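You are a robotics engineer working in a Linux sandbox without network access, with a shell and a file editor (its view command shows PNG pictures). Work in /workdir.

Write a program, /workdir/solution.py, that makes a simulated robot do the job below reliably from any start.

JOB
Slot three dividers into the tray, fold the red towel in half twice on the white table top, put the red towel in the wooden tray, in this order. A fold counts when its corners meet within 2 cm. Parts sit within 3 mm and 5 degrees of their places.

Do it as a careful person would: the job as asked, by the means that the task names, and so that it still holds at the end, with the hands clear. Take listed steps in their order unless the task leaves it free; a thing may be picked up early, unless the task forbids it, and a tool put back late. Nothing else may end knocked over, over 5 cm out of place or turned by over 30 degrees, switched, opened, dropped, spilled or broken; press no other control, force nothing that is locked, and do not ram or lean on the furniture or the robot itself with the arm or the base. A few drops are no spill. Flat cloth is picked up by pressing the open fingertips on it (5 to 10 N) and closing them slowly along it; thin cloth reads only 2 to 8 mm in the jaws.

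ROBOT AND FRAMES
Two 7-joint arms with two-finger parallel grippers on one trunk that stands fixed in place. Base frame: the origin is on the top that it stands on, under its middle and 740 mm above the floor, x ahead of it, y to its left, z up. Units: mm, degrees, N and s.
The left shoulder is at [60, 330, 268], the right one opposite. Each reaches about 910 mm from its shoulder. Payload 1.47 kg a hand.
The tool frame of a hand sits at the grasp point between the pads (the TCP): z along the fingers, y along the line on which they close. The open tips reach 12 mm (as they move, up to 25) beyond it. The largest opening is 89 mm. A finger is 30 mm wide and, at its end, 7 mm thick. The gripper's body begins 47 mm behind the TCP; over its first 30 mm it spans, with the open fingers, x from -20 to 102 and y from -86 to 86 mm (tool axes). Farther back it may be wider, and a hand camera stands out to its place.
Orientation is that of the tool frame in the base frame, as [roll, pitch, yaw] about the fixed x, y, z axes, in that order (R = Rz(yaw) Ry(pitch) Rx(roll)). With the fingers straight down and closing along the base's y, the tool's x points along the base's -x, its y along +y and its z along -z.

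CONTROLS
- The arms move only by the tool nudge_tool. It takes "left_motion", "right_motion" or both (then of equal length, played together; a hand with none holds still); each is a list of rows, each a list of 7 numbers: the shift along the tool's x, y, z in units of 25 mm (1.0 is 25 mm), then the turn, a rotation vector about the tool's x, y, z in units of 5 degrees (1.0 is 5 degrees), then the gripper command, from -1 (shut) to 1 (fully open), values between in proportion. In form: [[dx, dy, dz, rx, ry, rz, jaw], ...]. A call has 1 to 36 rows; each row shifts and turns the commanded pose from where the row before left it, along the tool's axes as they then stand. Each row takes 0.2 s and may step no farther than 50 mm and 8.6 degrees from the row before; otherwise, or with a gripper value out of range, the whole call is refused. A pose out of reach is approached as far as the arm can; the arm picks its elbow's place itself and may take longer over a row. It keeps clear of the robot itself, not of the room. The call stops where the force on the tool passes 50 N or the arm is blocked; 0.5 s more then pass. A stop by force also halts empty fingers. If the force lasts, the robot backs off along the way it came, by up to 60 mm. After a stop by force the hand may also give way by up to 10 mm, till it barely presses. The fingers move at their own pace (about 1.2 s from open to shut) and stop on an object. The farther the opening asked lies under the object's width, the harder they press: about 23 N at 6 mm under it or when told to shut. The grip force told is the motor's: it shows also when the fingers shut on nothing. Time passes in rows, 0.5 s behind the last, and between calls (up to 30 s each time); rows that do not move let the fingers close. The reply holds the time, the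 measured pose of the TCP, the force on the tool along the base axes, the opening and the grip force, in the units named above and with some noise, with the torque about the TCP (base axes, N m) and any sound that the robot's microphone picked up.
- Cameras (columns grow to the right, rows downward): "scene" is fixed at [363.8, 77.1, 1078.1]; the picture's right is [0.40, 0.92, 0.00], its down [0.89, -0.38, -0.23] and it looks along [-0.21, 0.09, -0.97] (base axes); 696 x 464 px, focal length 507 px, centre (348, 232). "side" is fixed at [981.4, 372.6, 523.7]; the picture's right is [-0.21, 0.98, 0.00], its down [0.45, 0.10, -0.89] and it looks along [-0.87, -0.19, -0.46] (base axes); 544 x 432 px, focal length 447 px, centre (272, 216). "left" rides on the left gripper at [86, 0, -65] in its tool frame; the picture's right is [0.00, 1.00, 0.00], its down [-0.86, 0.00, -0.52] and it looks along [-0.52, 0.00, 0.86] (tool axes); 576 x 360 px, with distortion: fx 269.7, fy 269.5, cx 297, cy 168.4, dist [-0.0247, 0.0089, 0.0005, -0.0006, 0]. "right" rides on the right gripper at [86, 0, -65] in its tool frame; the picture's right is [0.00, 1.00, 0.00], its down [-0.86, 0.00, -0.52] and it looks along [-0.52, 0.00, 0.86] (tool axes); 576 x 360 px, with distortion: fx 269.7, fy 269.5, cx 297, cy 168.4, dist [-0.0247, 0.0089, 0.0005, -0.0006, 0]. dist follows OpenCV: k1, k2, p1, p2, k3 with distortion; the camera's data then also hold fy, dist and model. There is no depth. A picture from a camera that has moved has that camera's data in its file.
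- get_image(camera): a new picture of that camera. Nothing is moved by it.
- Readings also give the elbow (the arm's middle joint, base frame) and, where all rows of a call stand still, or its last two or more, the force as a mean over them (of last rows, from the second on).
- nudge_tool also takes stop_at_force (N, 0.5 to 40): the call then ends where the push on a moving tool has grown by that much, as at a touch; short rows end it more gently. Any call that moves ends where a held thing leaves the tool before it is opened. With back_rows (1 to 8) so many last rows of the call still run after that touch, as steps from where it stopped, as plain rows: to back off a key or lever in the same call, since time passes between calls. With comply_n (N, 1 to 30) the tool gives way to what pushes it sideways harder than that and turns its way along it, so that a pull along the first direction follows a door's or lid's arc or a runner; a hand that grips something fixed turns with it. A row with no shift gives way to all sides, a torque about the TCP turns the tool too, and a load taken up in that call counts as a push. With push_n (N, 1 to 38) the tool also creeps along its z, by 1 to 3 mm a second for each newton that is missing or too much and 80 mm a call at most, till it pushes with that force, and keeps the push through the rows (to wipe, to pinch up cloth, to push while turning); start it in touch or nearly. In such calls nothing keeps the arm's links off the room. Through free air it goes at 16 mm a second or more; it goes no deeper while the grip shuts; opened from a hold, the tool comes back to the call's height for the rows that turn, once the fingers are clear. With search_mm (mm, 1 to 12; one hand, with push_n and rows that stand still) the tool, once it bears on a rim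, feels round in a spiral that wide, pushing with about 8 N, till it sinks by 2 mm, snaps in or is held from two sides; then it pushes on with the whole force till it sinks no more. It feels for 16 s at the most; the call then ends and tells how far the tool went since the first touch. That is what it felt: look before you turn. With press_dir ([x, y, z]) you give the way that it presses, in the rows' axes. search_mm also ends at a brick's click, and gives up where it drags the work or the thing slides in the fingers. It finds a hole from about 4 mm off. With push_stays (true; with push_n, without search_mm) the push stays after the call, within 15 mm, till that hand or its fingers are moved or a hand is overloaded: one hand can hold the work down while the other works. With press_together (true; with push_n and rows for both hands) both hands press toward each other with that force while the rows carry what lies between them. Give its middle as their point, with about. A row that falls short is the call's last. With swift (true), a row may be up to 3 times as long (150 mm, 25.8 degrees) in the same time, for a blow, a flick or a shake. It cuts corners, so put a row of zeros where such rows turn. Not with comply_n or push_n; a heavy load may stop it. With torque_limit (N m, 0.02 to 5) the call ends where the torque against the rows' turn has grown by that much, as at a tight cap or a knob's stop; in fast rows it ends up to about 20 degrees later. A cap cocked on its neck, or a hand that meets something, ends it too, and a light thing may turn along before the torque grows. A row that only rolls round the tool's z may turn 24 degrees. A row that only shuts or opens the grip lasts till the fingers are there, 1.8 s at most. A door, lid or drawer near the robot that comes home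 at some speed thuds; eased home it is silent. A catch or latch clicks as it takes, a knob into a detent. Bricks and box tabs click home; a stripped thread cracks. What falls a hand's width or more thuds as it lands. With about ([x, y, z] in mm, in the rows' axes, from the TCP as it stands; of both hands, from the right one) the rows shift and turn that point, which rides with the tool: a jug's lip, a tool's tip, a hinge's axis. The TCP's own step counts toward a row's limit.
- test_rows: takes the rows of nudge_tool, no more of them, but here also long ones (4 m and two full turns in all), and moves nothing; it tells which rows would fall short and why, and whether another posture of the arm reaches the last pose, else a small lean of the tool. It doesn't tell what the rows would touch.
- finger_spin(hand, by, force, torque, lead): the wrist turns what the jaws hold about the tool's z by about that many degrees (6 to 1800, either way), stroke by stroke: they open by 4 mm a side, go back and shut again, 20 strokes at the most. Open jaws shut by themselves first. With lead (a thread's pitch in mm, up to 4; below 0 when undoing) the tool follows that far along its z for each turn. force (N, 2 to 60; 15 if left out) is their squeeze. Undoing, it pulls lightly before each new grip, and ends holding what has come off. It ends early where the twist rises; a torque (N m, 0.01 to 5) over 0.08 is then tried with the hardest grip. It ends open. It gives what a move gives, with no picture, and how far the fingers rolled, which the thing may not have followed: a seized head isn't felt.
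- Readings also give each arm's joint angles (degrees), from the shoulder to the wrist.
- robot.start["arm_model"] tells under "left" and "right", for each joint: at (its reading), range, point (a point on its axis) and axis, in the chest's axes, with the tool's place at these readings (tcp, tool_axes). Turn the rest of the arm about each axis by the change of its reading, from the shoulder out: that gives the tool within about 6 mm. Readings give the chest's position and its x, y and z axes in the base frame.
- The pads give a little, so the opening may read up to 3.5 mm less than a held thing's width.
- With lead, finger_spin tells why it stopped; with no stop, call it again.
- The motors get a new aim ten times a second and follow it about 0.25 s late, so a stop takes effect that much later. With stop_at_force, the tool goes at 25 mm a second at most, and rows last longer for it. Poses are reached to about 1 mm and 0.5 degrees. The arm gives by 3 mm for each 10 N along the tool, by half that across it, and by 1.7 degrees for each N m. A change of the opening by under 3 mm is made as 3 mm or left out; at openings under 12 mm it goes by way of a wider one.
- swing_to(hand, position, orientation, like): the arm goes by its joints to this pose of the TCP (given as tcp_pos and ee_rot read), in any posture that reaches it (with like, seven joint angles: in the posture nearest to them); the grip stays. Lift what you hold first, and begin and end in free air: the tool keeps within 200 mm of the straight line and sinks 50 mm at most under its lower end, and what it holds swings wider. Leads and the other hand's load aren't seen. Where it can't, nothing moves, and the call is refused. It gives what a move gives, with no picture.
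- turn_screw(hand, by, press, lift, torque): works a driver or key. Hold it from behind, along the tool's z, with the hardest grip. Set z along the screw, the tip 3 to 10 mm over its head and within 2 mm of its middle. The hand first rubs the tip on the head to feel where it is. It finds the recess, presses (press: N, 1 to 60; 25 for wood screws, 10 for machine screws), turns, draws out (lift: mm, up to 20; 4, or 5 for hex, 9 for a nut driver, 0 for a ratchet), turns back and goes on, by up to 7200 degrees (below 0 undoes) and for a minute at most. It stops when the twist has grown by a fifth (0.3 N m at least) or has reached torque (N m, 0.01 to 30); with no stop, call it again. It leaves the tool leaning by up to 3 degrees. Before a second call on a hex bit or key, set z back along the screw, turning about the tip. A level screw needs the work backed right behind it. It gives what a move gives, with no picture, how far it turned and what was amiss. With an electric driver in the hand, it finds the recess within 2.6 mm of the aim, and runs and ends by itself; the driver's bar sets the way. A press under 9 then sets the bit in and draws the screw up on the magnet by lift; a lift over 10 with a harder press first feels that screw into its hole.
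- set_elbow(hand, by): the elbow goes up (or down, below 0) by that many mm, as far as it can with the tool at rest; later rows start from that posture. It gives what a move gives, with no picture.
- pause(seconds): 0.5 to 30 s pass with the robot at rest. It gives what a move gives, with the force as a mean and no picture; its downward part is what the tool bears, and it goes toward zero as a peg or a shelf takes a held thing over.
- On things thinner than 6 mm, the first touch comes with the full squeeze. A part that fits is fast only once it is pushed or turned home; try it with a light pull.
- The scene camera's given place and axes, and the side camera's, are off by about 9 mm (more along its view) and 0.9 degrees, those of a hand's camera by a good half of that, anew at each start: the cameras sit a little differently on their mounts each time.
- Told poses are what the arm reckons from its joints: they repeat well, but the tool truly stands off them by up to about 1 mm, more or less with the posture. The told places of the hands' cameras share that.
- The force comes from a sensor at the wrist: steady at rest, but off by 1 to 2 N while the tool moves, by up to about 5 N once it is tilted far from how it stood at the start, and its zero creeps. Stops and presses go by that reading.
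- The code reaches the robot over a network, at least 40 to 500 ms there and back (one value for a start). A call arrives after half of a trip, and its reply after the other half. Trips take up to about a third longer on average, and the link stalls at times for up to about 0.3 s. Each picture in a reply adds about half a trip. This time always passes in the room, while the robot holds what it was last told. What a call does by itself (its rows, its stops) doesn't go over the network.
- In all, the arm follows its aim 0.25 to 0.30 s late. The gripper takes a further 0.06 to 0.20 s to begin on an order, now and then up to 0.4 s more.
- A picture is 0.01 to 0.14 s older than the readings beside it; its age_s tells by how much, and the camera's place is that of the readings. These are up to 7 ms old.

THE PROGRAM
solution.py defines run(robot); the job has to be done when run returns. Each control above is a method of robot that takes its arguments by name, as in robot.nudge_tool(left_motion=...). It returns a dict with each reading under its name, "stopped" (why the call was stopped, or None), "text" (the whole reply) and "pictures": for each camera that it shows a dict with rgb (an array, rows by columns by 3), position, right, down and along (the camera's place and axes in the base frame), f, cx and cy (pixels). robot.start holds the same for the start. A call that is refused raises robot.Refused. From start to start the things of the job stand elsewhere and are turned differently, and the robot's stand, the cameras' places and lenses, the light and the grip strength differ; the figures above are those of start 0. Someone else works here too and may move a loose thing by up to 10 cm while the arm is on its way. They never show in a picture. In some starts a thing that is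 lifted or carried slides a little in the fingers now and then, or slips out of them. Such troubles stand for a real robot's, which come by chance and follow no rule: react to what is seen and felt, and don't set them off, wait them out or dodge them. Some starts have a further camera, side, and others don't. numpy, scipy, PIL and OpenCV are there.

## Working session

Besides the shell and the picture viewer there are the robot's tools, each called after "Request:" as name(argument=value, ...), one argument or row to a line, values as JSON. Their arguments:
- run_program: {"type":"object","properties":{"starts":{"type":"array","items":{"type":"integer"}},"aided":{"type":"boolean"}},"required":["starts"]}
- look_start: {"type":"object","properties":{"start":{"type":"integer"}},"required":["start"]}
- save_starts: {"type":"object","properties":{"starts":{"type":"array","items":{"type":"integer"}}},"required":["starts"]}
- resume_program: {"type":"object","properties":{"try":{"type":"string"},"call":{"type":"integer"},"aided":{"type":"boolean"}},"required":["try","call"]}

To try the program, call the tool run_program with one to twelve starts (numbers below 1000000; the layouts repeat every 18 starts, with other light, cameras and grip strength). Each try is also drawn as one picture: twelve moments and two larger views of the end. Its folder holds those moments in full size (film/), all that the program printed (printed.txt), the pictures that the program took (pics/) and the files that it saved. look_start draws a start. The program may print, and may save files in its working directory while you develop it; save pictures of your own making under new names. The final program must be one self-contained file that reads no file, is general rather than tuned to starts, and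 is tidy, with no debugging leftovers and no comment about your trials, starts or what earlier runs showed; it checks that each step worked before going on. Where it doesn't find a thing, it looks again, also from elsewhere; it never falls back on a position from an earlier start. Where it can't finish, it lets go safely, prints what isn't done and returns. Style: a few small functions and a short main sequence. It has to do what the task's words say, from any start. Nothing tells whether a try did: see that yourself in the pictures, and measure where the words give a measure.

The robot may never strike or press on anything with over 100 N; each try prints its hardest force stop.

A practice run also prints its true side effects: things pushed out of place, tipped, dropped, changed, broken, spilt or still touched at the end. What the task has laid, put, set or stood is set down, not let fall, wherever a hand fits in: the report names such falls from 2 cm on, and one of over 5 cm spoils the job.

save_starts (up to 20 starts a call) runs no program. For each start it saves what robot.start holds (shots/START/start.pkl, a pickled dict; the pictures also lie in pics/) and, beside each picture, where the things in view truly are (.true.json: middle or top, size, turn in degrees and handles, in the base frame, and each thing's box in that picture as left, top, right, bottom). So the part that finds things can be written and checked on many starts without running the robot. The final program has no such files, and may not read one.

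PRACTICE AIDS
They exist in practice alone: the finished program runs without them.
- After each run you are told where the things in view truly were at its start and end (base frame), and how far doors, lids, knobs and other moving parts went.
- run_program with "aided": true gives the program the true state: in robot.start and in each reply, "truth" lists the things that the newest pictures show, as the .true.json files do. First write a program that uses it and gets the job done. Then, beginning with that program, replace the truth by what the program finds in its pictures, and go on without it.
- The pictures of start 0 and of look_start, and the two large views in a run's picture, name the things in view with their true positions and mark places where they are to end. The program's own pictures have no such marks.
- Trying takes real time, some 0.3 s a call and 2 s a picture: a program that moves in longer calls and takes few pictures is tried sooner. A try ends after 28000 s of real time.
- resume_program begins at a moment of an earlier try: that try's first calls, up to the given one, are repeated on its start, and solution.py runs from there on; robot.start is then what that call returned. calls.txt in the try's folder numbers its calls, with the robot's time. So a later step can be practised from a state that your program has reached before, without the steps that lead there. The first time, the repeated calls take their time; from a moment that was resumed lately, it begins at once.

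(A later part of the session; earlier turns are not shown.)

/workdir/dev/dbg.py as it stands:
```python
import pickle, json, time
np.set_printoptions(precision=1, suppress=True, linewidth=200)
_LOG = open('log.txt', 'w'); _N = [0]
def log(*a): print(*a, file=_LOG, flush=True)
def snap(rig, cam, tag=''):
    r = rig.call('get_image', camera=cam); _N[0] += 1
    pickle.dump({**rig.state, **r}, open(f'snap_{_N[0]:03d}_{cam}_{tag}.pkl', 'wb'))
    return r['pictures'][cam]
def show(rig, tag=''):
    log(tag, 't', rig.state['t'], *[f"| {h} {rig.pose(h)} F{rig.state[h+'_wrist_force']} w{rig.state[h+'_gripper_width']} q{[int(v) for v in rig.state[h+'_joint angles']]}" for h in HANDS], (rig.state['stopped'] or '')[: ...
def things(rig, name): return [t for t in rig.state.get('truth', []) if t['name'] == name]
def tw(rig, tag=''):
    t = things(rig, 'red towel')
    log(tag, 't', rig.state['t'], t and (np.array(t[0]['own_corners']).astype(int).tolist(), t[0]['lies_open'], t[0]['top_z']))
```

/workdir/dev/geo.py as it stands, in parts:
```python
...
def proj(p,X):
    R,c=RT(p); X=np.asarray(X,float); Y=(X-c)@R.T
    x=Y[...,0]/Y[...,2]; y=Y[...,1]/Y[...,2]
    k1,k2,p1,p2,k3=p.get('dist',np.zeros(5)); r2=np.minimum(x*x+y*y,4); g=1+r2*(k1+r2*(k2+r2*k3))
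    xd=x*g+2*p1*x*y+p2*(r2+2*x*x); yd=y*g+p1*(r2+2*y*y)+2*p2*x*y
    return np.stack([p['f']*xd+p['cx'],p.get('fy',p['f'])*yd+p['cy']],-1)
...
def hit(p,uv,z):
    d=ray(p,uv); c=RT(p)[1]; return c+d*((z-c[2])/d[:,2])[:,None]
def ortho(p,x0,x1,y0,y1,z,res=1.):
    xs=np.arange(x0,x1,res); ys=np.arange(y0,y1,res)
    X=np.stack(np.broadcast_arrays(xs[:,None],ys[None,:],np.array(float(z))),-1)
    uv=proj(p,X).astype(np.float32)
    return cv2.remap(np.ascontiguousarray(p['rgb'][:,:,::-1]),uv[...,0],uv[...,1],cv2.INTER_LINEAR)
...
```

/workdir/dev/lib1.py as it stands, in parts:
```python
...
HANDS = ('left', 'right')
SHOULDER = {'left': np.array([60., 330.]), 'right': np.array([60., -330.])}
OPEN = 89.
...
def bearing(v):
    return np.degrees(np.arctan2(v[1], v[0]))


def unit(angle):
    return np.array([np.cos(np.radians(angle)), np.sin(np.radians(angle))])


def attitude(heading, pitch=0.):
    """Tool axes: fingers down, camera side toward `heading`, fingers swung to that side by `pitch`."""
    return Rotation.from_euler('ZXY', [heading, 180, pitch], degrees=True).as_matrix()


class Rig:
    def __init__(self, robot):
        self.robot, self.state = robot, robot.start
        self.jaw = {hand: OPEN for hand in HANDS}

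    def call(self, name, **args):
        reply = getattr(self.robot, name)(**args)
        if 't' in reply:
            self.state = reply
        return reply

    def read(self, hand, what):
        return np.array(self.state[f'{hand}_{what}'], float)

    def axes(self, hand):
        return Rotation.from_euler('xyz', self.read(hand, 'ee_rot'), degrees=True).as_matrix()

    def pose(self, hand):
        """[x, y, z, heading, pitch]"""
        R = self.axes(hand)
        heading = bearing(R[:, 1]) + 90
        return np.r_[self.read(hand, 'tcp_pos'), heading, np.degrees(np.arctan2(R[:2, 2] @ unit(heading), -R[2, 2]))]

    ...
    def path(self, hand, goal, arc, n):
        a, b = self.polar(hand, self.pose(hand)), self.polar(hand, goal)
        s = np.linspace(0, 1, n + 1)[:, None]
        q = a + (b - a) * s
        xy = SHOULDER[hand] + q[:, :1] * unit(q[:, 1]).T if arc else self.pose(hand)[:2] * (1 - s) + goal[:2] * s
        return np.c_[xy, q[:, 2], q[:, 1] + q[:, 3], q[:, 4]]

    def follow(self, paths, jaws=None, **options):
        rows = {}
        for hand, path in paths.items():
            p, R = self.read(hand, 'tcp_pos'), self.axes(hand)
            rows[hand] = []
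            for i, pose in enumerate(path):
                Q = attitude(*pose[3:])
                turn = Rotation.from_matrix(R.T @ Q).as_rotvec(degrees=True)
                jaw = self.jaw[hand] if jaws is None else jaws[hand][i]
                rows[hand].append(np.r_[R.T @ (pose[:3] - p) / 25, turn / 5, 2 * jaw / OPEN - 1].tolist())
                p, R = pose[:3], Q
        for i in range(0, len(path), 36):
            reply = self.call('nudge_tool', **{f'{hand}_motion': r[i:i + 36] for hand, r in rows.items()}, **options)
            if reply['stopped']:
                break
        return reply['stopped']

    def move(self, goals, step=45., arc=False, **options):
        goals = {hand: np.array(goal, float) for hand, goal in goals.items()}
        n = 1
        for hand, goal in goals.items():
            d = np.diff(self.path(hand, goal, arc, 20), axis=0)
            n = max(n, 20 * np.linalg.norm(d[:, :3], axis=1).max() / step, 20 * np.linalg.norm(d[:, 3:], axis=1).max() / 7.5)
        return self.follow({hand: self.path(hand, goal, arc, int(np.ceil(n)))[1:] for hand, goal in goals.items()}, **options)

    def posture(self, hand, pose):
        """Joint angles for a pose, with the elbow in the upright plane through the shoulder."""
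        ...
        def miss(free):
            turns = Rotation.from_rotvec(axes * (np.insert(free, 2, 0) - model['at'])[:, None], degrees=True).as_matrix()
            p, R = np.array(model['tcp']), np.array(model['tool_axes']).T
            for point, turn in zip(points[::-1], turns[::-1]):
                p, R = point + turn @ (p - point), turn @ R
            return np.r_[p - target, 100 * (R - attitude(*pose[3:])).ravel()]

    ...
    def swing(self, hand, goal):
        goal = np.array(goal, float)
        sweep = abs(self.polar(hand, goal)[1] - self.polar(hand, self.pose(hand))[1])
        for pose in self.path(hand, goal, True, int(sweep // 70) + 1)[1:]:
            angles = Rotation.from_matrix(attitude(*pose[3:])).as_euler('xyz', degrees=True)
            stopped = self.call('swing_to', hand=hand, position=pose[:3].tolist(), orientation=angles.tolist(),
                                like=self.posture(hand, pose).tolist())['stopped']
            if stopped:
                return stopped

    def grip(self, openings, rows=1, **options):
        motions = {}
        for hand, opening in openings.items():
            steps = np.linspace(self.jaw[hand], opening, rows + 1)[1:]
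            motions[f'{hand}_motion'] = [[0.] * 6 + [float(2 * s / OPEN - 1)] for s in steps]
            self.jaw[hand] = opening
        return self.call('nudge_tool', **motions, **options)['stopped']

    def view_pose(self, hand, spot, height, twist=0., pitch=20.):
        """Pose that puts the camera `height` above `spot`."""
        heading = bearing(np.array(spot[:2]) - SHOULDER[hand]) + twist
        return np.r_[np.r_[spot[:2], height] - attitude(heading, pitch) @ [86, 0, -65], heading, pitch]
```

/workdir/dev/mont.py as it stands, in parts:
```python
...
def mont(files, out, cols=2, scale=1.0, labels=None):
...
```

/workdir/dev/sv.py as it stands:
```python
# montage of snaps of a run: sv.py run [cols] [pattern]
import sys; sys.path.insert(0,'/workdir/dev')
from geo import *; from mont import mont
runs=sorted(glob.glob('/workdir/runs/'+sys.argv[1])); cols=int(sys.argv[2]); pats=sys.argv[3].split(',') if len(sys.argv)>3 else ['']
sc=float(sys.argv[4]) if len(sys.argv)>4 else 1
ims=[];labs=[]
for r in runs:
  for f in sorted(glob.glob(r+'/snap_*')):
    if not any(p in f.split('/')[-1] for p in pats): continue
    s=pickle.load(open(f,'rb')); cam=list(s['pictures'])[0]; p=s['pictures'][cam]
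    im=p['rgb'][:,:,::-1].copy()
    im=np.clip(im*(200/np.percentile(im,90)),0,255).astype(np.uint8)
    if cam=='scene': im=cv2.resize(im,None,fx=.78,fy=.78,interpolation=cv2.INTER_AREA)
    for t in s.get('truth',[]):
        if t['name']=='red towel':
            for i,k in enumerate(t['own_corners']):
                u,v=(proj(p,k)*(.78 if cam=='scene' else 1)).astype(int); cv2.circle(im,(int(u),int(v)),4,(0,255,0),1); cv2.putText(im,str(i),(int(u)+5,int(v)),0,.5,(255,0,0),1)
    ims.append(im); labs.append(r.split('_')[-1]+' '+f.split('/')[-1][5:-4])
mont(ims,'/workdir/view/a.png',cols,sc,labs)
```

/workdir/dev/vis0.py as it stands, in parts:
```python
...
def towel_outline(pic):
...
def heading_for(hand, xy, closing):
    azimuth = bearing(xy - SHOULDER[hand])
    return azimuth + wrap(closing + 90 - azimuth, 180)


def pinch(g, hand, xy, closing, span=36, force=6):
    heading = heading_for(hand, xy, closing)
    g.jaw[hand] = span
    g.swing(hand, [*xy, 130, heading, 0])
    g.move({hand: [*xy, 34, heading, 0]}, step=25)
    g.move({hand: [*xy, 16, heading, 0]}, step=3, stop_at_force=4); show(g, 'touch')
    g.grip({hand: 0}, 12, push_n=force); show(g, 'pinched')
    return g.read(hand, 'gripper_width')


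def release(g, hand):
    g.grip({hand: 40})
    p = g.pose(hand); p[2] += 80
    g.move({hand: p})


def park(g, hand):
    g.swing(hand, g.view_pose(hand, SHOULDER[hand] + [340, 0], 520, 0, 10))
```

View /workdir/view/a.png

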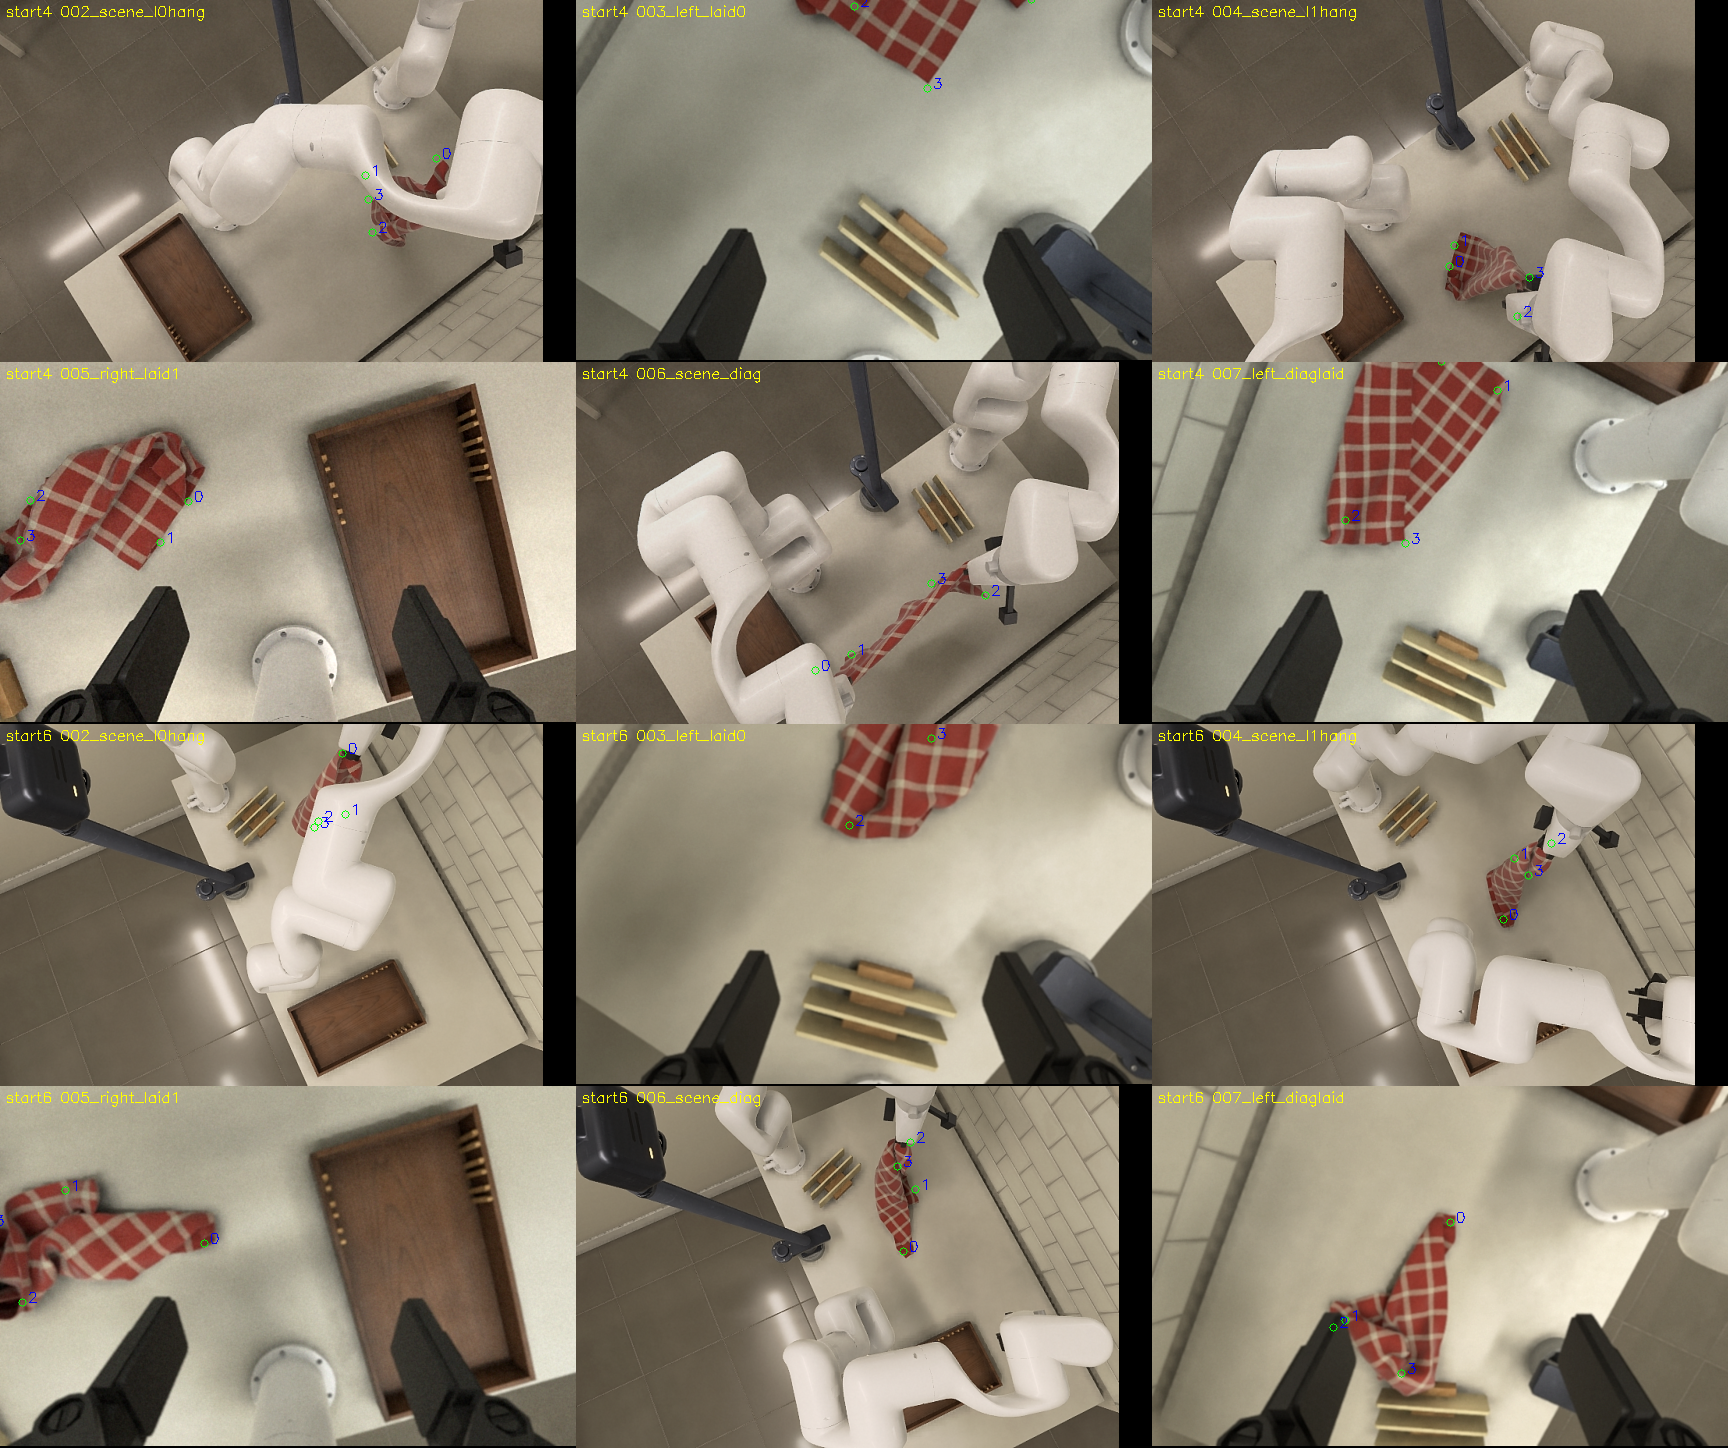

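```bash
cd /workdir; cat > /tmp/ws.py <<'E'
import sys,pickle; sys.path.insert(0,'dev')
from lib1 import *
np.set_printoptions(precision=0,suppress=True,linewidth=220)
st=pickle.load(open('shots/0/start.pkl','rb'))
class R: start=st
g=Rig(R)
m=st['arm_model']['left']
for k in m: print(k,np.array(m[k]).round(2).tolist())
def fk(q,hand='left'):
    model=st['arm_model'][hand]; points, axes = np.array(model['point']), np.array(model['axis'])
    turns = Rotation.from_rotvec(axes * (q - model['at'])[:, None], degrees=True).as_matrix()
    out=[]
    for j in range(8):
        p=np.array(model['tcp']) if j==7 else points[j]
        for point, turn in zip(points[:j][::-1], turns[:j][::-1]): p=point+turn@(p-point)
        out.append(p+st['chest position'])
    return np.array(out)
print(fk(np.zeros(7)))
for pitch in (0,20,40,-20):
  print('pitch',pitch)
  for z in (30,130,230,330,430,500,560):
    row=[]
    for r in (150,200,240,280,320,400,470,550,620,700,780):
        pose=np.array([60+r,330,z,0,pitch]); q=g.posture('left',pose); P=fk(q)
        row.append('%4d,%3d,%3d'%(q[1],q[3],q[5]) if np.linalg.norm(P[7]-pose[:3])<2 else '     -      ')
    print('%3d'%z,' |'.join(row))
E
python3 /tmp/ws.py; cut -c1-260 runs/010_start13/log.txt | head -12; cat runs/010_start4/calls.txt | head -30 | cut -c1-150
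```

```text
at [-59.92, -22.01, 27.21, 119.46, 10.04, 80.48, 143.88]
range [[-175.0, 175.0], [-116.0, 118.0], [-175.0, 175.0], [-3.0, 181.0], [-175.0, 175.0], [-95.0, 178.0], [-175.0, 175.0]]
point [[60.0, 330.0, 0.0], [60.0, 330.0, 0.0], [5.0, 235.0, 271.7], [47.4, 260.4, 289.2], [338.5, 456.1, 307.7], [338.5, 456.1, 307.7], [399.9, 500.8, 210.7]]
axis [[0.0, 0.0, -1.0], [-0.87, 0.5, 0.0], [0.19, 0.32, -0.93], [-0.56, 0.81, 0.17], [-0.8, -0.58, 0.17], [-0.59, 0.81, -0.0], [-0.0, 0.0, 1.0]]
heap t 10.5 ([[283, 217, 1], [199, 269, 1], [53, 121, 1], [138, 0, 1]], 0.26, 71.0)
touch t 22.2 | left [326.6 329.9 440.4  -0.   10. ] F[0.2, 0.0, 0.0] w88.8 q[0, -44, 0, 120, 0, 93, 0] | right [270.3 249.   30.3 123.4  -0.2] F[-0.4, 0.0, 1.9] w35.7 q[68, 42, 2, 90, -2, 48, -52] stopped in row 4 (right hand): the force on the tool changed by
pinched t 28.2 | left [326.6 329.9 440.4  -0.   10. ] F[0.2, 0.0, 0.0] w88.8 q[0, -44, 0, 120, 0, 93, 0] | right [270.8 250.2  29.4 123.3  -0.1] F[0.0, 0.1, 5.8] w4.8 q[68, 42, 2, 90, -2, 47, -51] 
hang t 37.7 | left [388.  558.6 399.8  34.9   0. ] F[0.0, 0.1, 0.2] w88.8 q[-34, -13, 0, 102, 0, 90, 0] | right [283.9 260.8 353.2 122.9   0.1] F[0.1, -0.1, -0.1] w4.8 q[68, 51, 3, 19, -2, 110, -53] 
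hang t 37.7 ([[301, 216, 331], [274, 284, 94], [174, 193, 1], [371, 221, 47]], 0.13, 359.0)
laid t 44.5 | left [388.  558.5 399.8  34.9   0. ] F[0.1, -0.1, 0.3] w88.8 q[-34, -13, 0, 102, 0, 90, 0] | right [330.  -21.1  34.6 102.1  -0.2] F[-0.3, 0.4, 0.2] w4.8 q[51, 10, -2, 141, 0, 27, -52] 
laid0 t 51.5 ([[323, -65, 20], [328, 162, 12], [176, 162, 1], [365, 89, 1]], 0.27, 41.0)
tip [259. 241.] -104.93732609159193
touch t 62.8 | left [254.2 219.4  27.2 -14.8   0.1] F[0.9, -0.4, 2.3] w34.9 q[29, -21, 0, 178, 1, 22, 14] | right [ 326.4 -329.9  440.9   -0.2   10.1] F[-0.1, 0.2, -0.1] w39.9 q[0, -44, 0, 120, 0, 93, 0] stopped in row 5 (left hand): the force on the tool chan
pinched t 66.8 | left [254.4 219.3  27.3 -14.9   0.5] F[0.8, 0.6, 5.6] w2.7 q[29, -21, 0, 178, 1, 22, 13] | right [ 326.4 -329.9  440.9   -0.2   10.1] F[0.1, 0.3, -0.1] w39.9 q[0, -44, 0, 120, 0, 93, 0] 
hang t 78.7 | left [330.2 -21.4 540.8 -37.8  -0.2] F[0.0, -0.2, -0.3] w2.7 q[41, 13, 16, 44, -4, 122, 17] | right [ 387.9 -558.8  400.   -34.8   -0.1] F[-0.2, -0.1, 0.1] w39.9 q[-34, -13, 0, 102, 0, 90, 0] 
hang t 78.7 ([[285, -40, 138], [410, -70, 238], [262, 24, 477], [308, 42, 247]], 0.11, 542.0)
1 3.5 s swing_to
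2 7.4 s swing_to
3 8.4 s nudge_tool
4 10.9 s swing_to
5 11.1 s get_image
6 13.6 s swing_to
7 16.0 s swing_to
8 18.6 s nudge_tool
9 20.1 s nudge_tool
10 24.0 s nudge_tool
11 26.4 s swing_to
12 29.0 s nudge_tool
13 33.0 s nudge_tool
14 35.8 s pause
15 36.1 s get_image
16 38.0 s nudge_tool
17 44.9 s nudge_tool
18 46.7 s nudge_tool
19 48.6 s swing_to
20 50.4 s swing_to
21 50.7 s get_image
22 52.5 s nudge_tool
23 53.8 s nudge_tool
24 57.4 s swing_to
25 59.8 s swing_to
26 61.6 s nudge_tool
27 63.4 s nudge_tool
28 72.2 s nudge_tool
29 74.0 s swing_to
30 77.0 s nudge_toolTraceback (most recent call last):
  File "/tmp/ws.py", line 8, in <module>
    for k in m: print(k,np.array(m[k]).round(2).tolist())
                        ~~~~~~~~~~~~~~~~~~~~^^^
numpy._core._exceptions._UFuncOutputCastingError: Cannot cast ufunc 'multiply' output from dtype('float64') to dtype('bool') with casting rule 'same_kind'
```

```bash
cd /workdir; sed -i 's/^for k in m: .*$//' /tmp/ws.py; python3 /tmp/ws.py
```

```text
[[  60.  330.  268.]
 [  60.  330.  268.]
 [  60.  330.  561.]
 [ 113.  330.  561.]
 [  35.  330.  904.]
 [  35.  330.  904.]
 [ -41.  330. 1001.]
 [ -41.  330. 1150.]]
pitch 0
 30 -155,212,123 | -29,182, 26 | -17,175, 22 |  -9,167, 21 |  -2,159, 22 |   9,143, 26 |  19,128, 31 |  31,109, 39 |  42, 89, 48 |  61, 54, 63 |     -      
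130  -78,181, 77 | -55,174, 60 | -41,168, 52 | -30,162, 48 | -20,155, 45 |  -4,139, 44 |   7,125, 47 |  21,106, 52 |  34, 85, 60 |  56, 48, 75 |     -      
230  -74,164, 90 | -59,159, 79 | -48,155, 73 | -38,150, 68 | -29,144, 65 | -13,130, 62 |   0,116, 63 |  15, 97, 67 |  30, 75, 74 |     -       |     -      
330  -66,145,101 | -55,141, 93 | -47,138, 89 | -39,133, 85 | -31,128, 82 | -15,116, 79 |  -1,102, 79 |  14, 81, 83 |  33, 53, 92 |     -       |     -      
430  -56,123,112 | -47,121,106 | -40,117,103 | -33,113,100 | -26,108, 97 | -11, 96, 95 |   2, 81, 96 |  22, 53,103 |     -       |     -       |     -      
500  -47,106,120 | -40,103,116 | -33,100,113 | -27, 96,110 | -20, 91,109 |  -5, 77,108 |  10, 57,112 |     -       |     -       |     -       |     -      
560  -38, 89,129 | -31, 86,125 | -25, 82,123 | -19, 77,121 | -12, 71,120 |   5, 51,123 |     -       |     -       |     -       |     -       |     -      
pitch 20
 30      -       | -52,201, 11 | -19,190,-10 |  -9,182,-12 |  -3,174,-11 |   7,159, -6 |  15,145, -1 |  25,128,  6 |  34,111, 13 |  47, 88, 23 |  65, 54, 39
130 -152,195,117 |-102,192, 70 | -70,186, 43 | -48,179, 29 | -34,172, 21 | -14,157, 16 |  -1,144, 17 |  11,127, 20 |  23,110, 26 |  37, 87, 34 |  57, 52, 49
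230 -105,174, 91 | -87,173, 74 | -73,170, 62 | -59,166, 53 | -47,161, 45 | -27,149, 37 | -12,136, 35 |   2,120, 36 |  15,104, 40 |  31, 80, 48 |  59, 33, 67
330  -87,154, 92 | -76,154, 82 | -67,152, 74 | -57,149, 68 | -48,145, 62 | -31,135, 55 | -17,124, 52 |  -1,108, 52 |  12, 91, 56 |  30, 64, 64 |     -      
430  -73,134, 99 | -65,133, 91 | -58,132, 86 | -51,129, 81 | -43,126, 77 | -29,117, 71 | -15,106, 69 |   0, 90, 69 |  15, 71, 73 |  45, 22, 89 |     -      
500  -63,118,105 | -57,117, 99 | -51,116, 94 | -44,114, 90 | -38,111, 87 | -24,102, 82 | -11, 90, 80 |   4, 72, 82 |  25, 43, 90 |     -       |     -      
560  -54,102,111 | -48,102,106 | -43,101,102 | -37, 98, 99 | -31, 95, 96 | -18, 85, 92 |  -5, 72, 92 |  15, 46, 97 |     -       |     -       |     -      
pitch 40
 30  -48,221,-33 | -65,217,-12 | -89,217, 11 |-115,221, 33 |  23,179,-62 |  21,166,-48 |  24,154,-39 |  30,138,-29 |  37,123,-21 |  46,104,-10 |  58, 79,  1
130   41,210,-111 |     -       |     -       | -67,196, 10 | -34,187,-12 | -11,171,-19 |   0,157,-18 |  12,141,-13 |  21,126, -8 |  33,107,  0 |  46, 82, 10
230 -149,183,105 |-132,187, 85 |-109,186, 62 | -84,183, 41 | -64,178, 25 | -35,166,  8 | -18,154,  3 |  -2,138,  3 |   9,123,  6 |  23,104, 12 |  38, 79, 21
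330 -113,165, 87 |-101,167, 74 | -90,167, 62 | -78,165, 52 | -66,163, 43 | -43,154, 29 | -27,143, 23 | -11,129, 21 |   2,115, 22 |  17, 95, 27 |  35, 68, 36
430  -93,146, 86 | -84,148, 76 | -77,147, 69 | -69,146, 62 | -60,144, 55 | -43,137, 46 | -29,128, 40 | -13,115, 38 |   0,101, 38 |  16, 80, 43 |  40, 43, 56
500  -81,132, 89 | -74,133, 81 | -68,133, 75 | -61,132, 69 | -54,130, 64 | -40,123, 56 | -27,115, 51 | -12,102, 49 |   1, 87, 50 |  20, 63, 56 |     -      
560  -71,118, 93 | -66,119, 86 | -60,119, 81 | -54,118, 76 | -48,116, 71 | -35,110, 64 | -23,102, 61 |  -8, 88, 59 |   6, 71, 61 |  35, 28, 76 |     -      
pitch -20
 30  -21,175, 46 | -10,165, 45 |  -3,157, 45 |   3,149, 47 |   9,141, 49 |  20,124, 55 |  31,106, 61 |  45, 82, 72 |  64, 48, 87 |     -       |     -      
130  -43,167, 75 | -29,159, 70 | -20,152, 67 | -12,145, 66 |  -4,137, 67 |   9,120, 70 |  21,103, 75 |  37, 78, 84 |  61, 36,101 |     -       |     -      
230  -49,153, 95 | -37,147, 89 | -28,141, 86 | -19,134, 85 | -12,127, 84 |   3,111, 85 |  16, 93, 89 |  35, 65, 99 |     -       |     -       |     -      
330  -47,136,110 | -36,130,106 | -29,125,103 | -21,119,101 | -13,112,100 |   2, 95,101 |  17, 76,106 |  46, 30,123 |     -       |     -       |     -      
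430  -40,115,124 | -31,110,121 | -24,105,119 | -17, 99,117 |  -9, 91,117 |   7, 72,120 |  28, 42,129 |     -       |     -       |     -       |     -      
500  -32, 97,135 | -24, 92,132 | -17, 86,130 | -10, 79,130 |  -2, 71,130 |  20, 41,138 |     -       |     -       |     -       |     -       |     -      
560  -24, 78,145 | -15, 72,143 |  -8, 65,143 |   0, 55,144 |  12, 38,148 |     -       |     -       |     -       |     -       |     -       |     -      
```

```bash
cd /workdir; sed -n 13,30p runs/010_start13/log.txt | cut -c1-260; cat > dev/e9.py <<'E'
def run(robot):
    g = Rig(robot)
    robot.start['arm_model'] = pickle.load(open('/workdir/shots/4/start.pkl', 'rb'))['arm_model']
    g.jaw['right'] = 0
    def look(hand, spot, tag, height=430):
        g.grip({hand: OPEN}); g.swing(hand, g.view_pose(hand, spot, height, 0, 25))
        pic = snap(g, hand, tag); tw(g, tag)
        return np.array(things(g, 'red towel')[0]['own_corners'])
    release(g, 'right'); park(g, 'right')
    c = look('left', [330, -180], 'a', 450)
    p = c[3, :2] + 28 * unit(-65)
    pinch(g, 'left', p, -65)
    g.move({'left': [*p, 100, g.pose('left')[3], 0]}); g.move({'left': [330, 30, 120, g.pose('left')[3], 0]}, step=20)
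    g.grip({'right': OPEN}); g.swing('right', g.view_pose('right', [380, -220], 400, 0, 20)); snap(g, 'right', 'b'); tw(g)
E
cat dev/lib1.py dev/dbg.py dev/vis0.py dev/e9.py > solution.py
```

```text
laid t 87.8 | left [327.1 400.1  33.8  29.8  -0.1] F[-0.3, -0.8, 3.6] w2.7 q[0, -11, -16, 167, -8, 23, 20] | right [ 387.9 -558.6  400.   -34.8    0. ] F[-0.3, 0.4, 0.1] w39.9 q[-34, -13, 0, 102, 0, 90, 0] 
laid1 t 94.2 ([[274, 63, 3], [421, 198, 6], [239, 365, 1], [323, 229, 1]], 0.32, 38.0)
tip [320.  69.] 91.45944935499217
touch t 100.3 | left [327.4 400.5  34.3  29.8  -0. ] F[0.1, -0.6, 2.1] w2.7 q[0, -11, -16, 167, -8, 23, 20] | right [319.6  90.9  28.6   1.5  -0.1] F[0.3, 0.6, 1.6] w35.9 q[57, 23, 1, 123, 0, 33, 57] stopped in row 5 (right hand): the force on the tool changed
pinched t 109.3 | left [327.6 400.   34.3  29.7   0. ] F[0.3, -0.4, 2.0] w2.7 q[0, -11, -16, 167, -8, 23, 20] | right [319.9  92.3  27.8   1.5   0.3] F[-0.3, 1.6, 5.4] w4.0 q[57, 23, 1, 123, -1, 33, 57] 
up t 111.6 | left [327.9 388.8 208.7  29.7  -0.1] F[0.0, -0.2, -0.1] w2.7 q[-1, -39, -9, 153, -6, 65, 23] | right [326.1  39.2 203.6   1.4  -0.2] F[-0.1, 0.2, -0.4] w0.0 q[53, -1, 0, 122, 0, 58, 52] stopped in row 8 (right hand): the held thing left the tool; 
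stretched t 122.8 | left [330.4 462.4 347.5  29.7  -0.1] F[-0.2, -0.2, 0.2] w2.7 q[-4, -35, -15, 127, -8, 87, 13] | right [329.6 -80.7 351.9   1.4  -0.2] F[-0.1, 0.3, 0.0] w0.0 q[47, -21, -3, 117, -1, 83, 42] 
diag t 122.8 ([[304, 299, 6], [372, 520, 40], [287, 397, 283], [284, 499, 60]], 0.15, 349.0)
down t 133.4 | left [425.4 437.7  44.8  29.7  -0.2] F[-0.1, 0.1, 0.5] w2.7 q[4, 4, -20, 147, 3, 28, 10] | right [425.2 -57.1  45.4   1.4   0.2] F[0.1, 0.1, 0.1] w0.0 q[42, 15, -5, 131, 2, 32, 33] 
diaglaid t 144.6 ([[296, 300, 18], [325, 502, 7], [376, 368, 2], [242, 519, 11]], 0.25, 66.0)
```

Request:
resume_program(
  try="runs/010_start4",
  call=20,
  aided=true,
)

```text
start 4: the program ran to its end; ended at 80 s after 15 calls; force stops 0; side effects: lt towel is still touched; picture: runs/011_start4/film.png
truly, at the start (base frame, mm): tray divider middle [161.0, 178.0, 30.0], turned -3.0 degrees; tray divider middle [159.0, 138.0, 30.0], turned -3.0 degrees; tray divider middle [157.0, 98.0, 30.0], turned -3.0 degrees; red towel middle [282.0, -118.0, 19.0], its own corners [[170.0, -180.0, 14.0], [279.0, -217.0, 1.0], [411.0, -76.0, 1.0], [257.0, 4.0, 1.0]], 23% lying open; white table top top [300.0, -200.0, 0.0], turned -90.0 degrees; wooden tray top [126.0, -550.0, 6.0], turned -90.0 degrees; wooden tray middle [178.0, -550.0, 20.0], turned -90.0 degrees; slotted block middle [159.0, 138.0, 11.0], turned -3.0 degrees
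truly, at the end (base frame, mm): tray divider middle [161.0, 178.0, 30.0], turned -3.0 degrees; tray divider middle [159.0, 138.0, 30.0], turned -3.0 degrees; tray divider middle [157.0, 98.0, 30.0], turned -3.0 degrees; red towel middle [340.0, -113.0, 21.0], its own corners [[223.0, -158.0, 8.0], [228.0, -126.0, 1.0], [452.0, -62.0, 1.0], [329.0, 49.0, 90.0]], 38% lying open; white table top top [300.0, -200.0, 0.0], turned -90.0 degrees; wooden tray top [126.0, -550.0, 6.0], turned -90.0 degrees; slotted block middle [159.0, 138.0, 11.0], turned -3.0 degrees
```

```bash
cd /workdir; python3 dev/sv.py '011_start4' 2 _ 1.5; cut -c1-260 runs/011_start4/log.txt
```

```text
a t 60.4 ([[305, -330, 14], [233, -259, 1], [416, -109, 1], [272, -81, 1]], 0.38, 35.0)
touch t 67.7 | left [ 284.5 -106.8   26.    25.     0.3] F[0.2, 0.1, 1.0] w36.0 q[62, 22, 0, 123, -1, 33, 88] | right [ 326.5 -330.2  440.8    0.2   10.2] F[0.0, -0.3, -0.1] w39.6 q[0, -44, 0, 120, 0, 93, 0] stopped in row 5 (left hand): the force on the tool 
pinched t 72.8 | left [ 284.7 -107.8   26.5   25.     0.2] F[0.1, 0.2, 1.7] w3.6 q[61, 22, 1, 123, -1, 32, 88] | right [ 326.5 -330.3  440.8    0.1   10.2] F[0.0, -0.4, 0.1] w39.6 q[0, -44, 0, 120, 0, 93, 0] stopped in row 11 (left hand): the held thing left t
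 t 79.8 ([[223, -158, 8], [228, -126, 1], [452, -62, 1], [329, 49, 90]], 0.38, 109.0)
```

View /workdir/view/a.png

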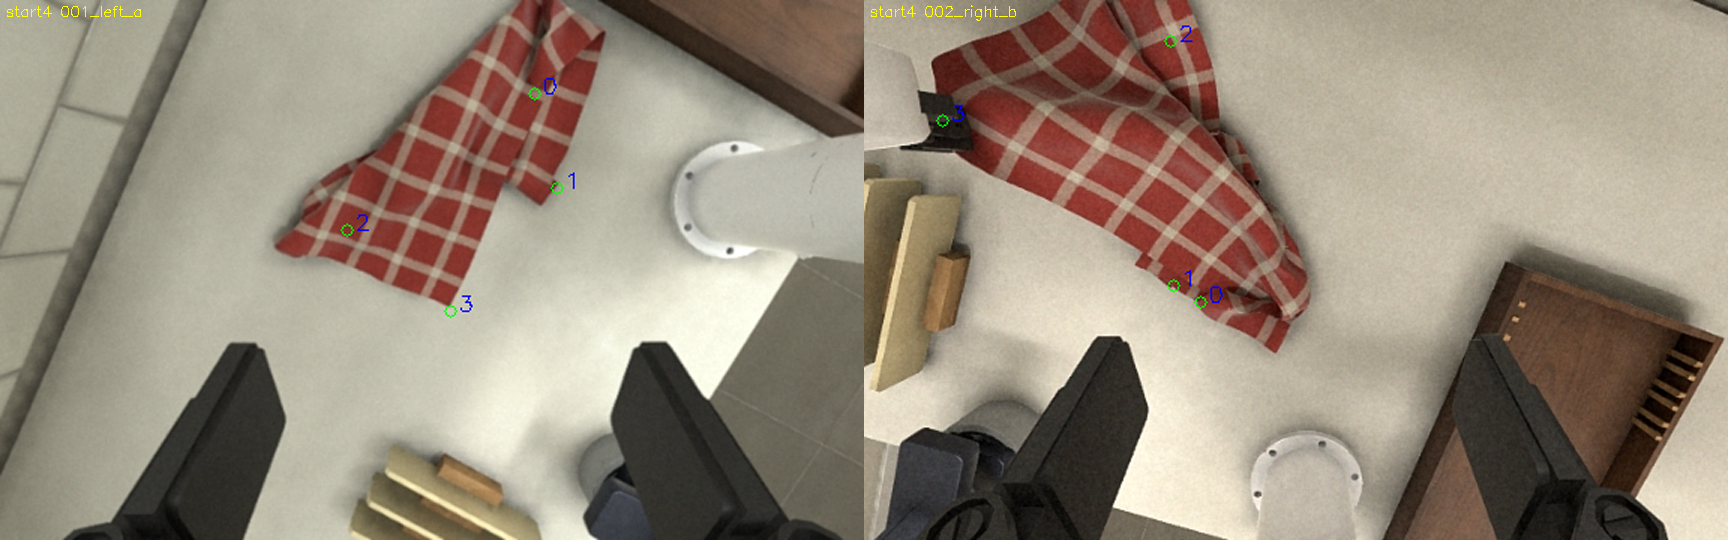

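```bash
cd /workdir; cat > dev/ov.py <<'E'
# ortho views of snaps: ov.py runglob cols pats size res
import sys; sys.path.insert(0,'/workdir/dev')
from geo import *; from mont import mont
runs=sorted(glob.glob('/workdir/runs/'+sys.argv[1])); cols=int(sys.argv[2]); pats=sys.argv[3].split(',')
S=int(sys.argv[4]) if len(sys.argv)>4 else 560; res=float(sys.argv[5]) if len(sys.argv)>5 else 1.
ims=[];labs=[]
for r in runs:
  for f in sorted(glob.glob(r+'/snap_*')):
    if not any(p in f.split('/')[-1] for p in pats): continue
    s=pickle.load(open(f,'rb')); cam=list(s['pictures'])[0]; p=s['pictures'][cam]
    T=[t for t in s.get('truth',[]) if t['name']=='red towel']
    if T: k=np.array(T[0]['corners']); c=(k.min(0)+k.max(0))/2
    else:
        L=np.log(p['rgb']+8.); m=np.argwhere(L[...,0]-2*L[...,1]+L[...,2]>.5)
        c=hit(p,np.median(m,0)[::-1] if len(m) else [288,180],0)[0]
    x0,y0=c[0]-S/2,c[1]-S/2
    im=ortho(p,x0,x0+S,y0,y0+S,2,res)
    im=np.clip(im*(210/np.percentile(p['rgb'],90)),0,255).astype(np.uint8)
    if T:
        for i,k in enumerate(T[0]['own_corners']):
            q=hit(p,proj(p,k),2)[0]; u,v=int((q[1]-y0)/res),int((q[0]-x0)/res)
            cv2.circle(im,(u,v),3,(0,255,0),1); cv2.putText(im,str(i),(u+5,v),0,.5,(255,0,0),1)
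    ims.append(im); labs.append(r.split('_')[-1]+' '+f.split('/')[-1][5:-4]+' @%d,%d'%(c[0],c[1]))
mont(ims,'/workdir/view/a.png',cols,1,labs)
E
python3 dev/ov.py '011_start4' 2 _ 460 .5
```

```text
(no output)
```

View /workdir/view/a.png

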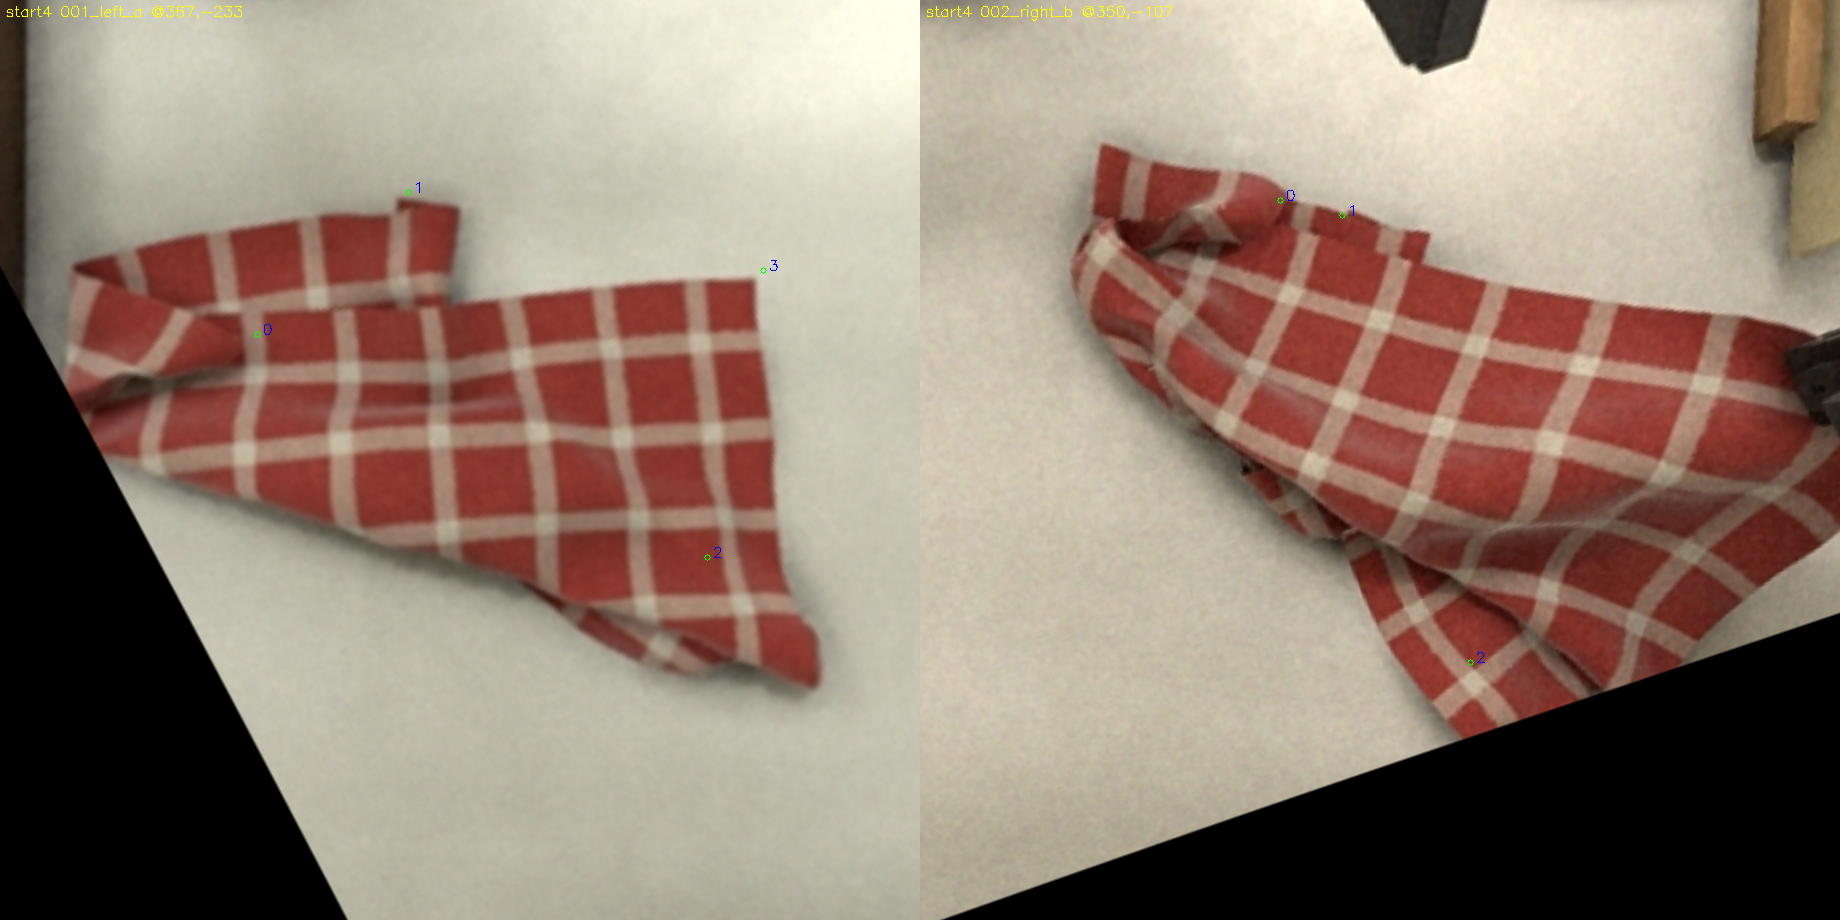

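```bash
cd /workdir; python3 - <<'E'
s=open('dev/lib1.py').read()
s=s.replace('''class Rig:''','''def lean(hand, point):
    """Outward tilt of the tool for points that an upright tool doesn't reach."""
    v = point[:2] - SHOULDER[hand]
    beyond = max(0., np.hypot(np.hypot(*v) - 76, point[2] - 22) - 625)
    return Rotation.from_rotvec(np.r_[unit(bearing(v) - 90), 0] * .28 * beyond, degrees=True).as_matrix()


def tool_axes(hand, pose):
    return lean(hand, pose) @ attitude(*pose[3:])


class Rig:''')
s=s.replace('''        R = self.axes(hand)
        heading''','''        R = lean(hand, self.read(hand, 'tcp_pos')).T @ self.axes(hand)
        heading''')
s=s.replace("Q = attitude(*pose[3:])","Q = tool_axes(hand, pose)").replace("(R - attitude(*pose[3:]))","(R - tool_axes(hand, pose))").replace("from_matrix(attitude(*pose[3:]))","from_matrix(tool_axes(hand, pose))")
open('dev/lib1.py','w').write(s)
d=open('dev/dbg.py').read()
d+='''
def fixstart(robot):
    import os
    if 'arm_model' not in robot.start:
        robot.start['arm_model'] = pickle.load(open('/workdir/shots/0/start.pkl', 'rb'))['arm_model']
_call = Rig.call
def _logged(self, name, **args):
    r = _call(self, name, **args)
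    for h in HANDS:
        if h + '_elbow' in r and r[h + '_elbow'][0] < -150: log('ELBOW', name, h, r[h + '_elbow'], [int(v) for v in r[h + '_joint angles']])
    if r.get('stopped') and 'as was asked' not in r['stopped']: log('STOP', r.get('t'), r['stopped'][:150])
    return r
Rig.call = _logged
'''
open('dev/dbg.py','w').write(d)
v=open('dev/vis0.py').read()
v=v.replace('''    g.grip({hand: 0}, 12, push_n=force); show(g, 'pinched')''','''    if g.grip({hand: 0}, 12, push_n=force):
        g.grip({hand: 0}, 3, push_n=force)
    show(g, 'pinched')''')
v+='''

def sil_corners(o, arm=22):
    from scipy.ndimage import gaussian_filter1d, minimum_filter1d
    d = np.r_[0, np.cumsum(np.linalg.norm(np.diff(o, axis=0), axis=1))]
    s = np.arange(0, d[-1]); o = np.c_[np.interp(s, d, o[:, 0]), np.interp(s, d, o[:, 1])]
    a, b = np.roll(o, arm, 0) - o, np.roll(o, -arm, 0) - o
    sign = np.sign(np.sum(o[:, 0] * np.roll(o[:, 1], -1) - o[:, 1] * np.roll(o[:, 0], -1)))
    ang = np.degrees(np.arctan2(sign * (b[:, 0] * a[:, 1] - b[:, 1] * a[:, 0]), (a * b).sum(1))) % 360
    keep = (ang == minimum_filter1d(ang, 31, mode='wrap')) & (ang < 125)
    return [(o[i], bearing(a[i] / np.linalg.norm(a[i]) + b[i] / np.linalg.norm(b[i])), ang[i]) for i in np.flatnonzero(keep)]
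'''
open('dev/vis0.py','w').write(v)
E
cat > dev/e10.py <<'E'
def run(robot):
    g = Rig(robot)
    sg = np.sign([t for t in things(g, 'wooden tray') if 'centre' in t][0]['centre'][1])
    near, far = HANDS if sg > 0 else HANDS[::-1]
    other = lambda h: HANDS[h == 'left']
    side = {'left': 1, 'right': -1}
    for h in HANDS: park(g, h)
    def truth(tag):
        snap(g, 'scene', tag); tw(g, tag); return np.array(things(g, 'red towel')[0]['own_corners'])
    def look(hand, spot, tag, height=430):
        g.grip({hand: OPEN}); g.swing(hand, g.view_pose(hand, spot, height, 0, 25))
        pic = snap(g, hand, tag); tw(g, tag)
        o = towel_outline(pic); C = np.array(things(g, 'red towel')[0]['own_corners']); vis = {}
        S = sil_corners(o)
        for p, inward, ang in S:
            j = np.linalg.norm(C[:, :2] - p, axis=1).argmin()
            if np.linalg.norm(C[j, :2] - p) < 17 and C[j, 2] < 8 and 70 < ang < 110: vis[j] = (C[j, :2], inward)
        log('visible', vis)
        return o, S, vis
    def reach(h, p): return 225 < np.linalg.norm(p - SHOULDER[h]) < 700 and np.linalg.norm(p - SHOULDER[other(h)]) > 190 and np.linalg.norm(p) > 150
    def away(h):
        g.swing(h, [*(SHOULDER[h] + 380 * unit(25 * side[h])), 380, 25 * side[h], 0])
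    def hang_and_lay(h, tag):
        p = g.pose(h); p[2] = 300; g.move({h: p}, step=30)
        a = np.array([330, sg * (10 if h == near else 330.)]); d = np.array([0, side[h]])
        hd = heading_for(h, a, 90)
        g.move({h: [*a, 560, hd, 0]}, step=25, arc=True); g.call('pause', seconds=2.5); show(g, 'hang')
        C = truth(tag + 'hang'); top = 560 - C[:, 2].min()
        g.move({h: [*a, top + 5, hd, 0]}, step=20)
        path = [np.r_[a + d * s, top + 5 - np.interp(s, [0, 110, 400], [0, 30, 300]), hd, 0] for s in np.arange(15, 401, 15)]
        g.follow({h: path}); show(g, 'laid')
        return a + d * 200
    o, S, vis = look(far, [230, sg * 120], 'heap')
    park(g, far)
    opts = [(1000, j, h, p, i) for j, (p, i) in vis.items() for h in HANDS if reach(h, p + 22 * unit(i))]
    opts += [(np.linalg.norm(p - o.mean(0)), None, h, p, i) for p, i, _ in S for h in HANDS if reach(h, p + 22 * unit(i))]
    _, held, P, p, i = max(opts, key=lambda t: t[0] + (t[2] == near))
    log('first', held, P)
    pinch(g, P, p + 25 * unit(i), i)
    for k in range(3):
        Q = other(P); away(Q)
        spot = hang_and_lay(P, f'l{k}')
        o, S, vis = look(Q, spot, f'laid{k}', 400)
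        opts = [(1000 + (held is not None and (j - held) % 2), j, p, i) for j, (p, i) in vis.items() if reach(Q, p + 22 * unit(i))]
        opts += [(-p[1] * side[P], None, p, i) for p, i, _ in S if reach(Q, p + 22 * unit(i))]
        _, j, p, i = max(opts, key=lambda t: t[0])
        log('second', j)
        w = pinch(g, Q, p + 25 * unit(i), i)
        if w < .8: return
        if held is not None and j is not None: break
        q = g.pose(P); q[2] = 120; g.move({P: q}); release(g, P)
        P, held = Q, j
    else: return
    mid = sg * 190.
    def both(x, half, z, **o):
        return g.move({h: [x, mid + half * side[h], z, heading_for(h, np.array([330, mid + half * side[h]]), 0), 0] for h in HANDS}, **o)
    q = g.pose(Q); q[2] = 200; g.move({Q: q}, step=25)
    both(400, 120, 440, step=25); show(g, 'up')
    both(400, 270, 440, step=5, stop_at_force=2.5); show(g, 'stretched'); C = truth('two')
    half = abs(g.pose('left')[1] - g.pose('right')[1]) / 2 - 6; log('span', held, j, 2 * half + 12)
    x0, x1 = (200, 560) if sg < 0 else (260, 440)
    both(x0 + 60, half, 440, step=20); g.call('pause', seconds=2); C = truth('two')
    top = 440 - C[:, 2].min()
    both(x0 + 60, half, top + 5, step=20)
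    both(x0 + 160, half, top - 30, step=15)
    both(x1, half, 40, step=15); show(g, 'down')
    for h in HANDS: release(g, h)
    park(g, near)
    look(far, [(x0 + x1) / 2, sg * 190], 'end', 480)
E
cat dev/lib1.py dev/dbg.py dev/vis0.py dev/e10.py > solution.py
```

```text
(no output)
```

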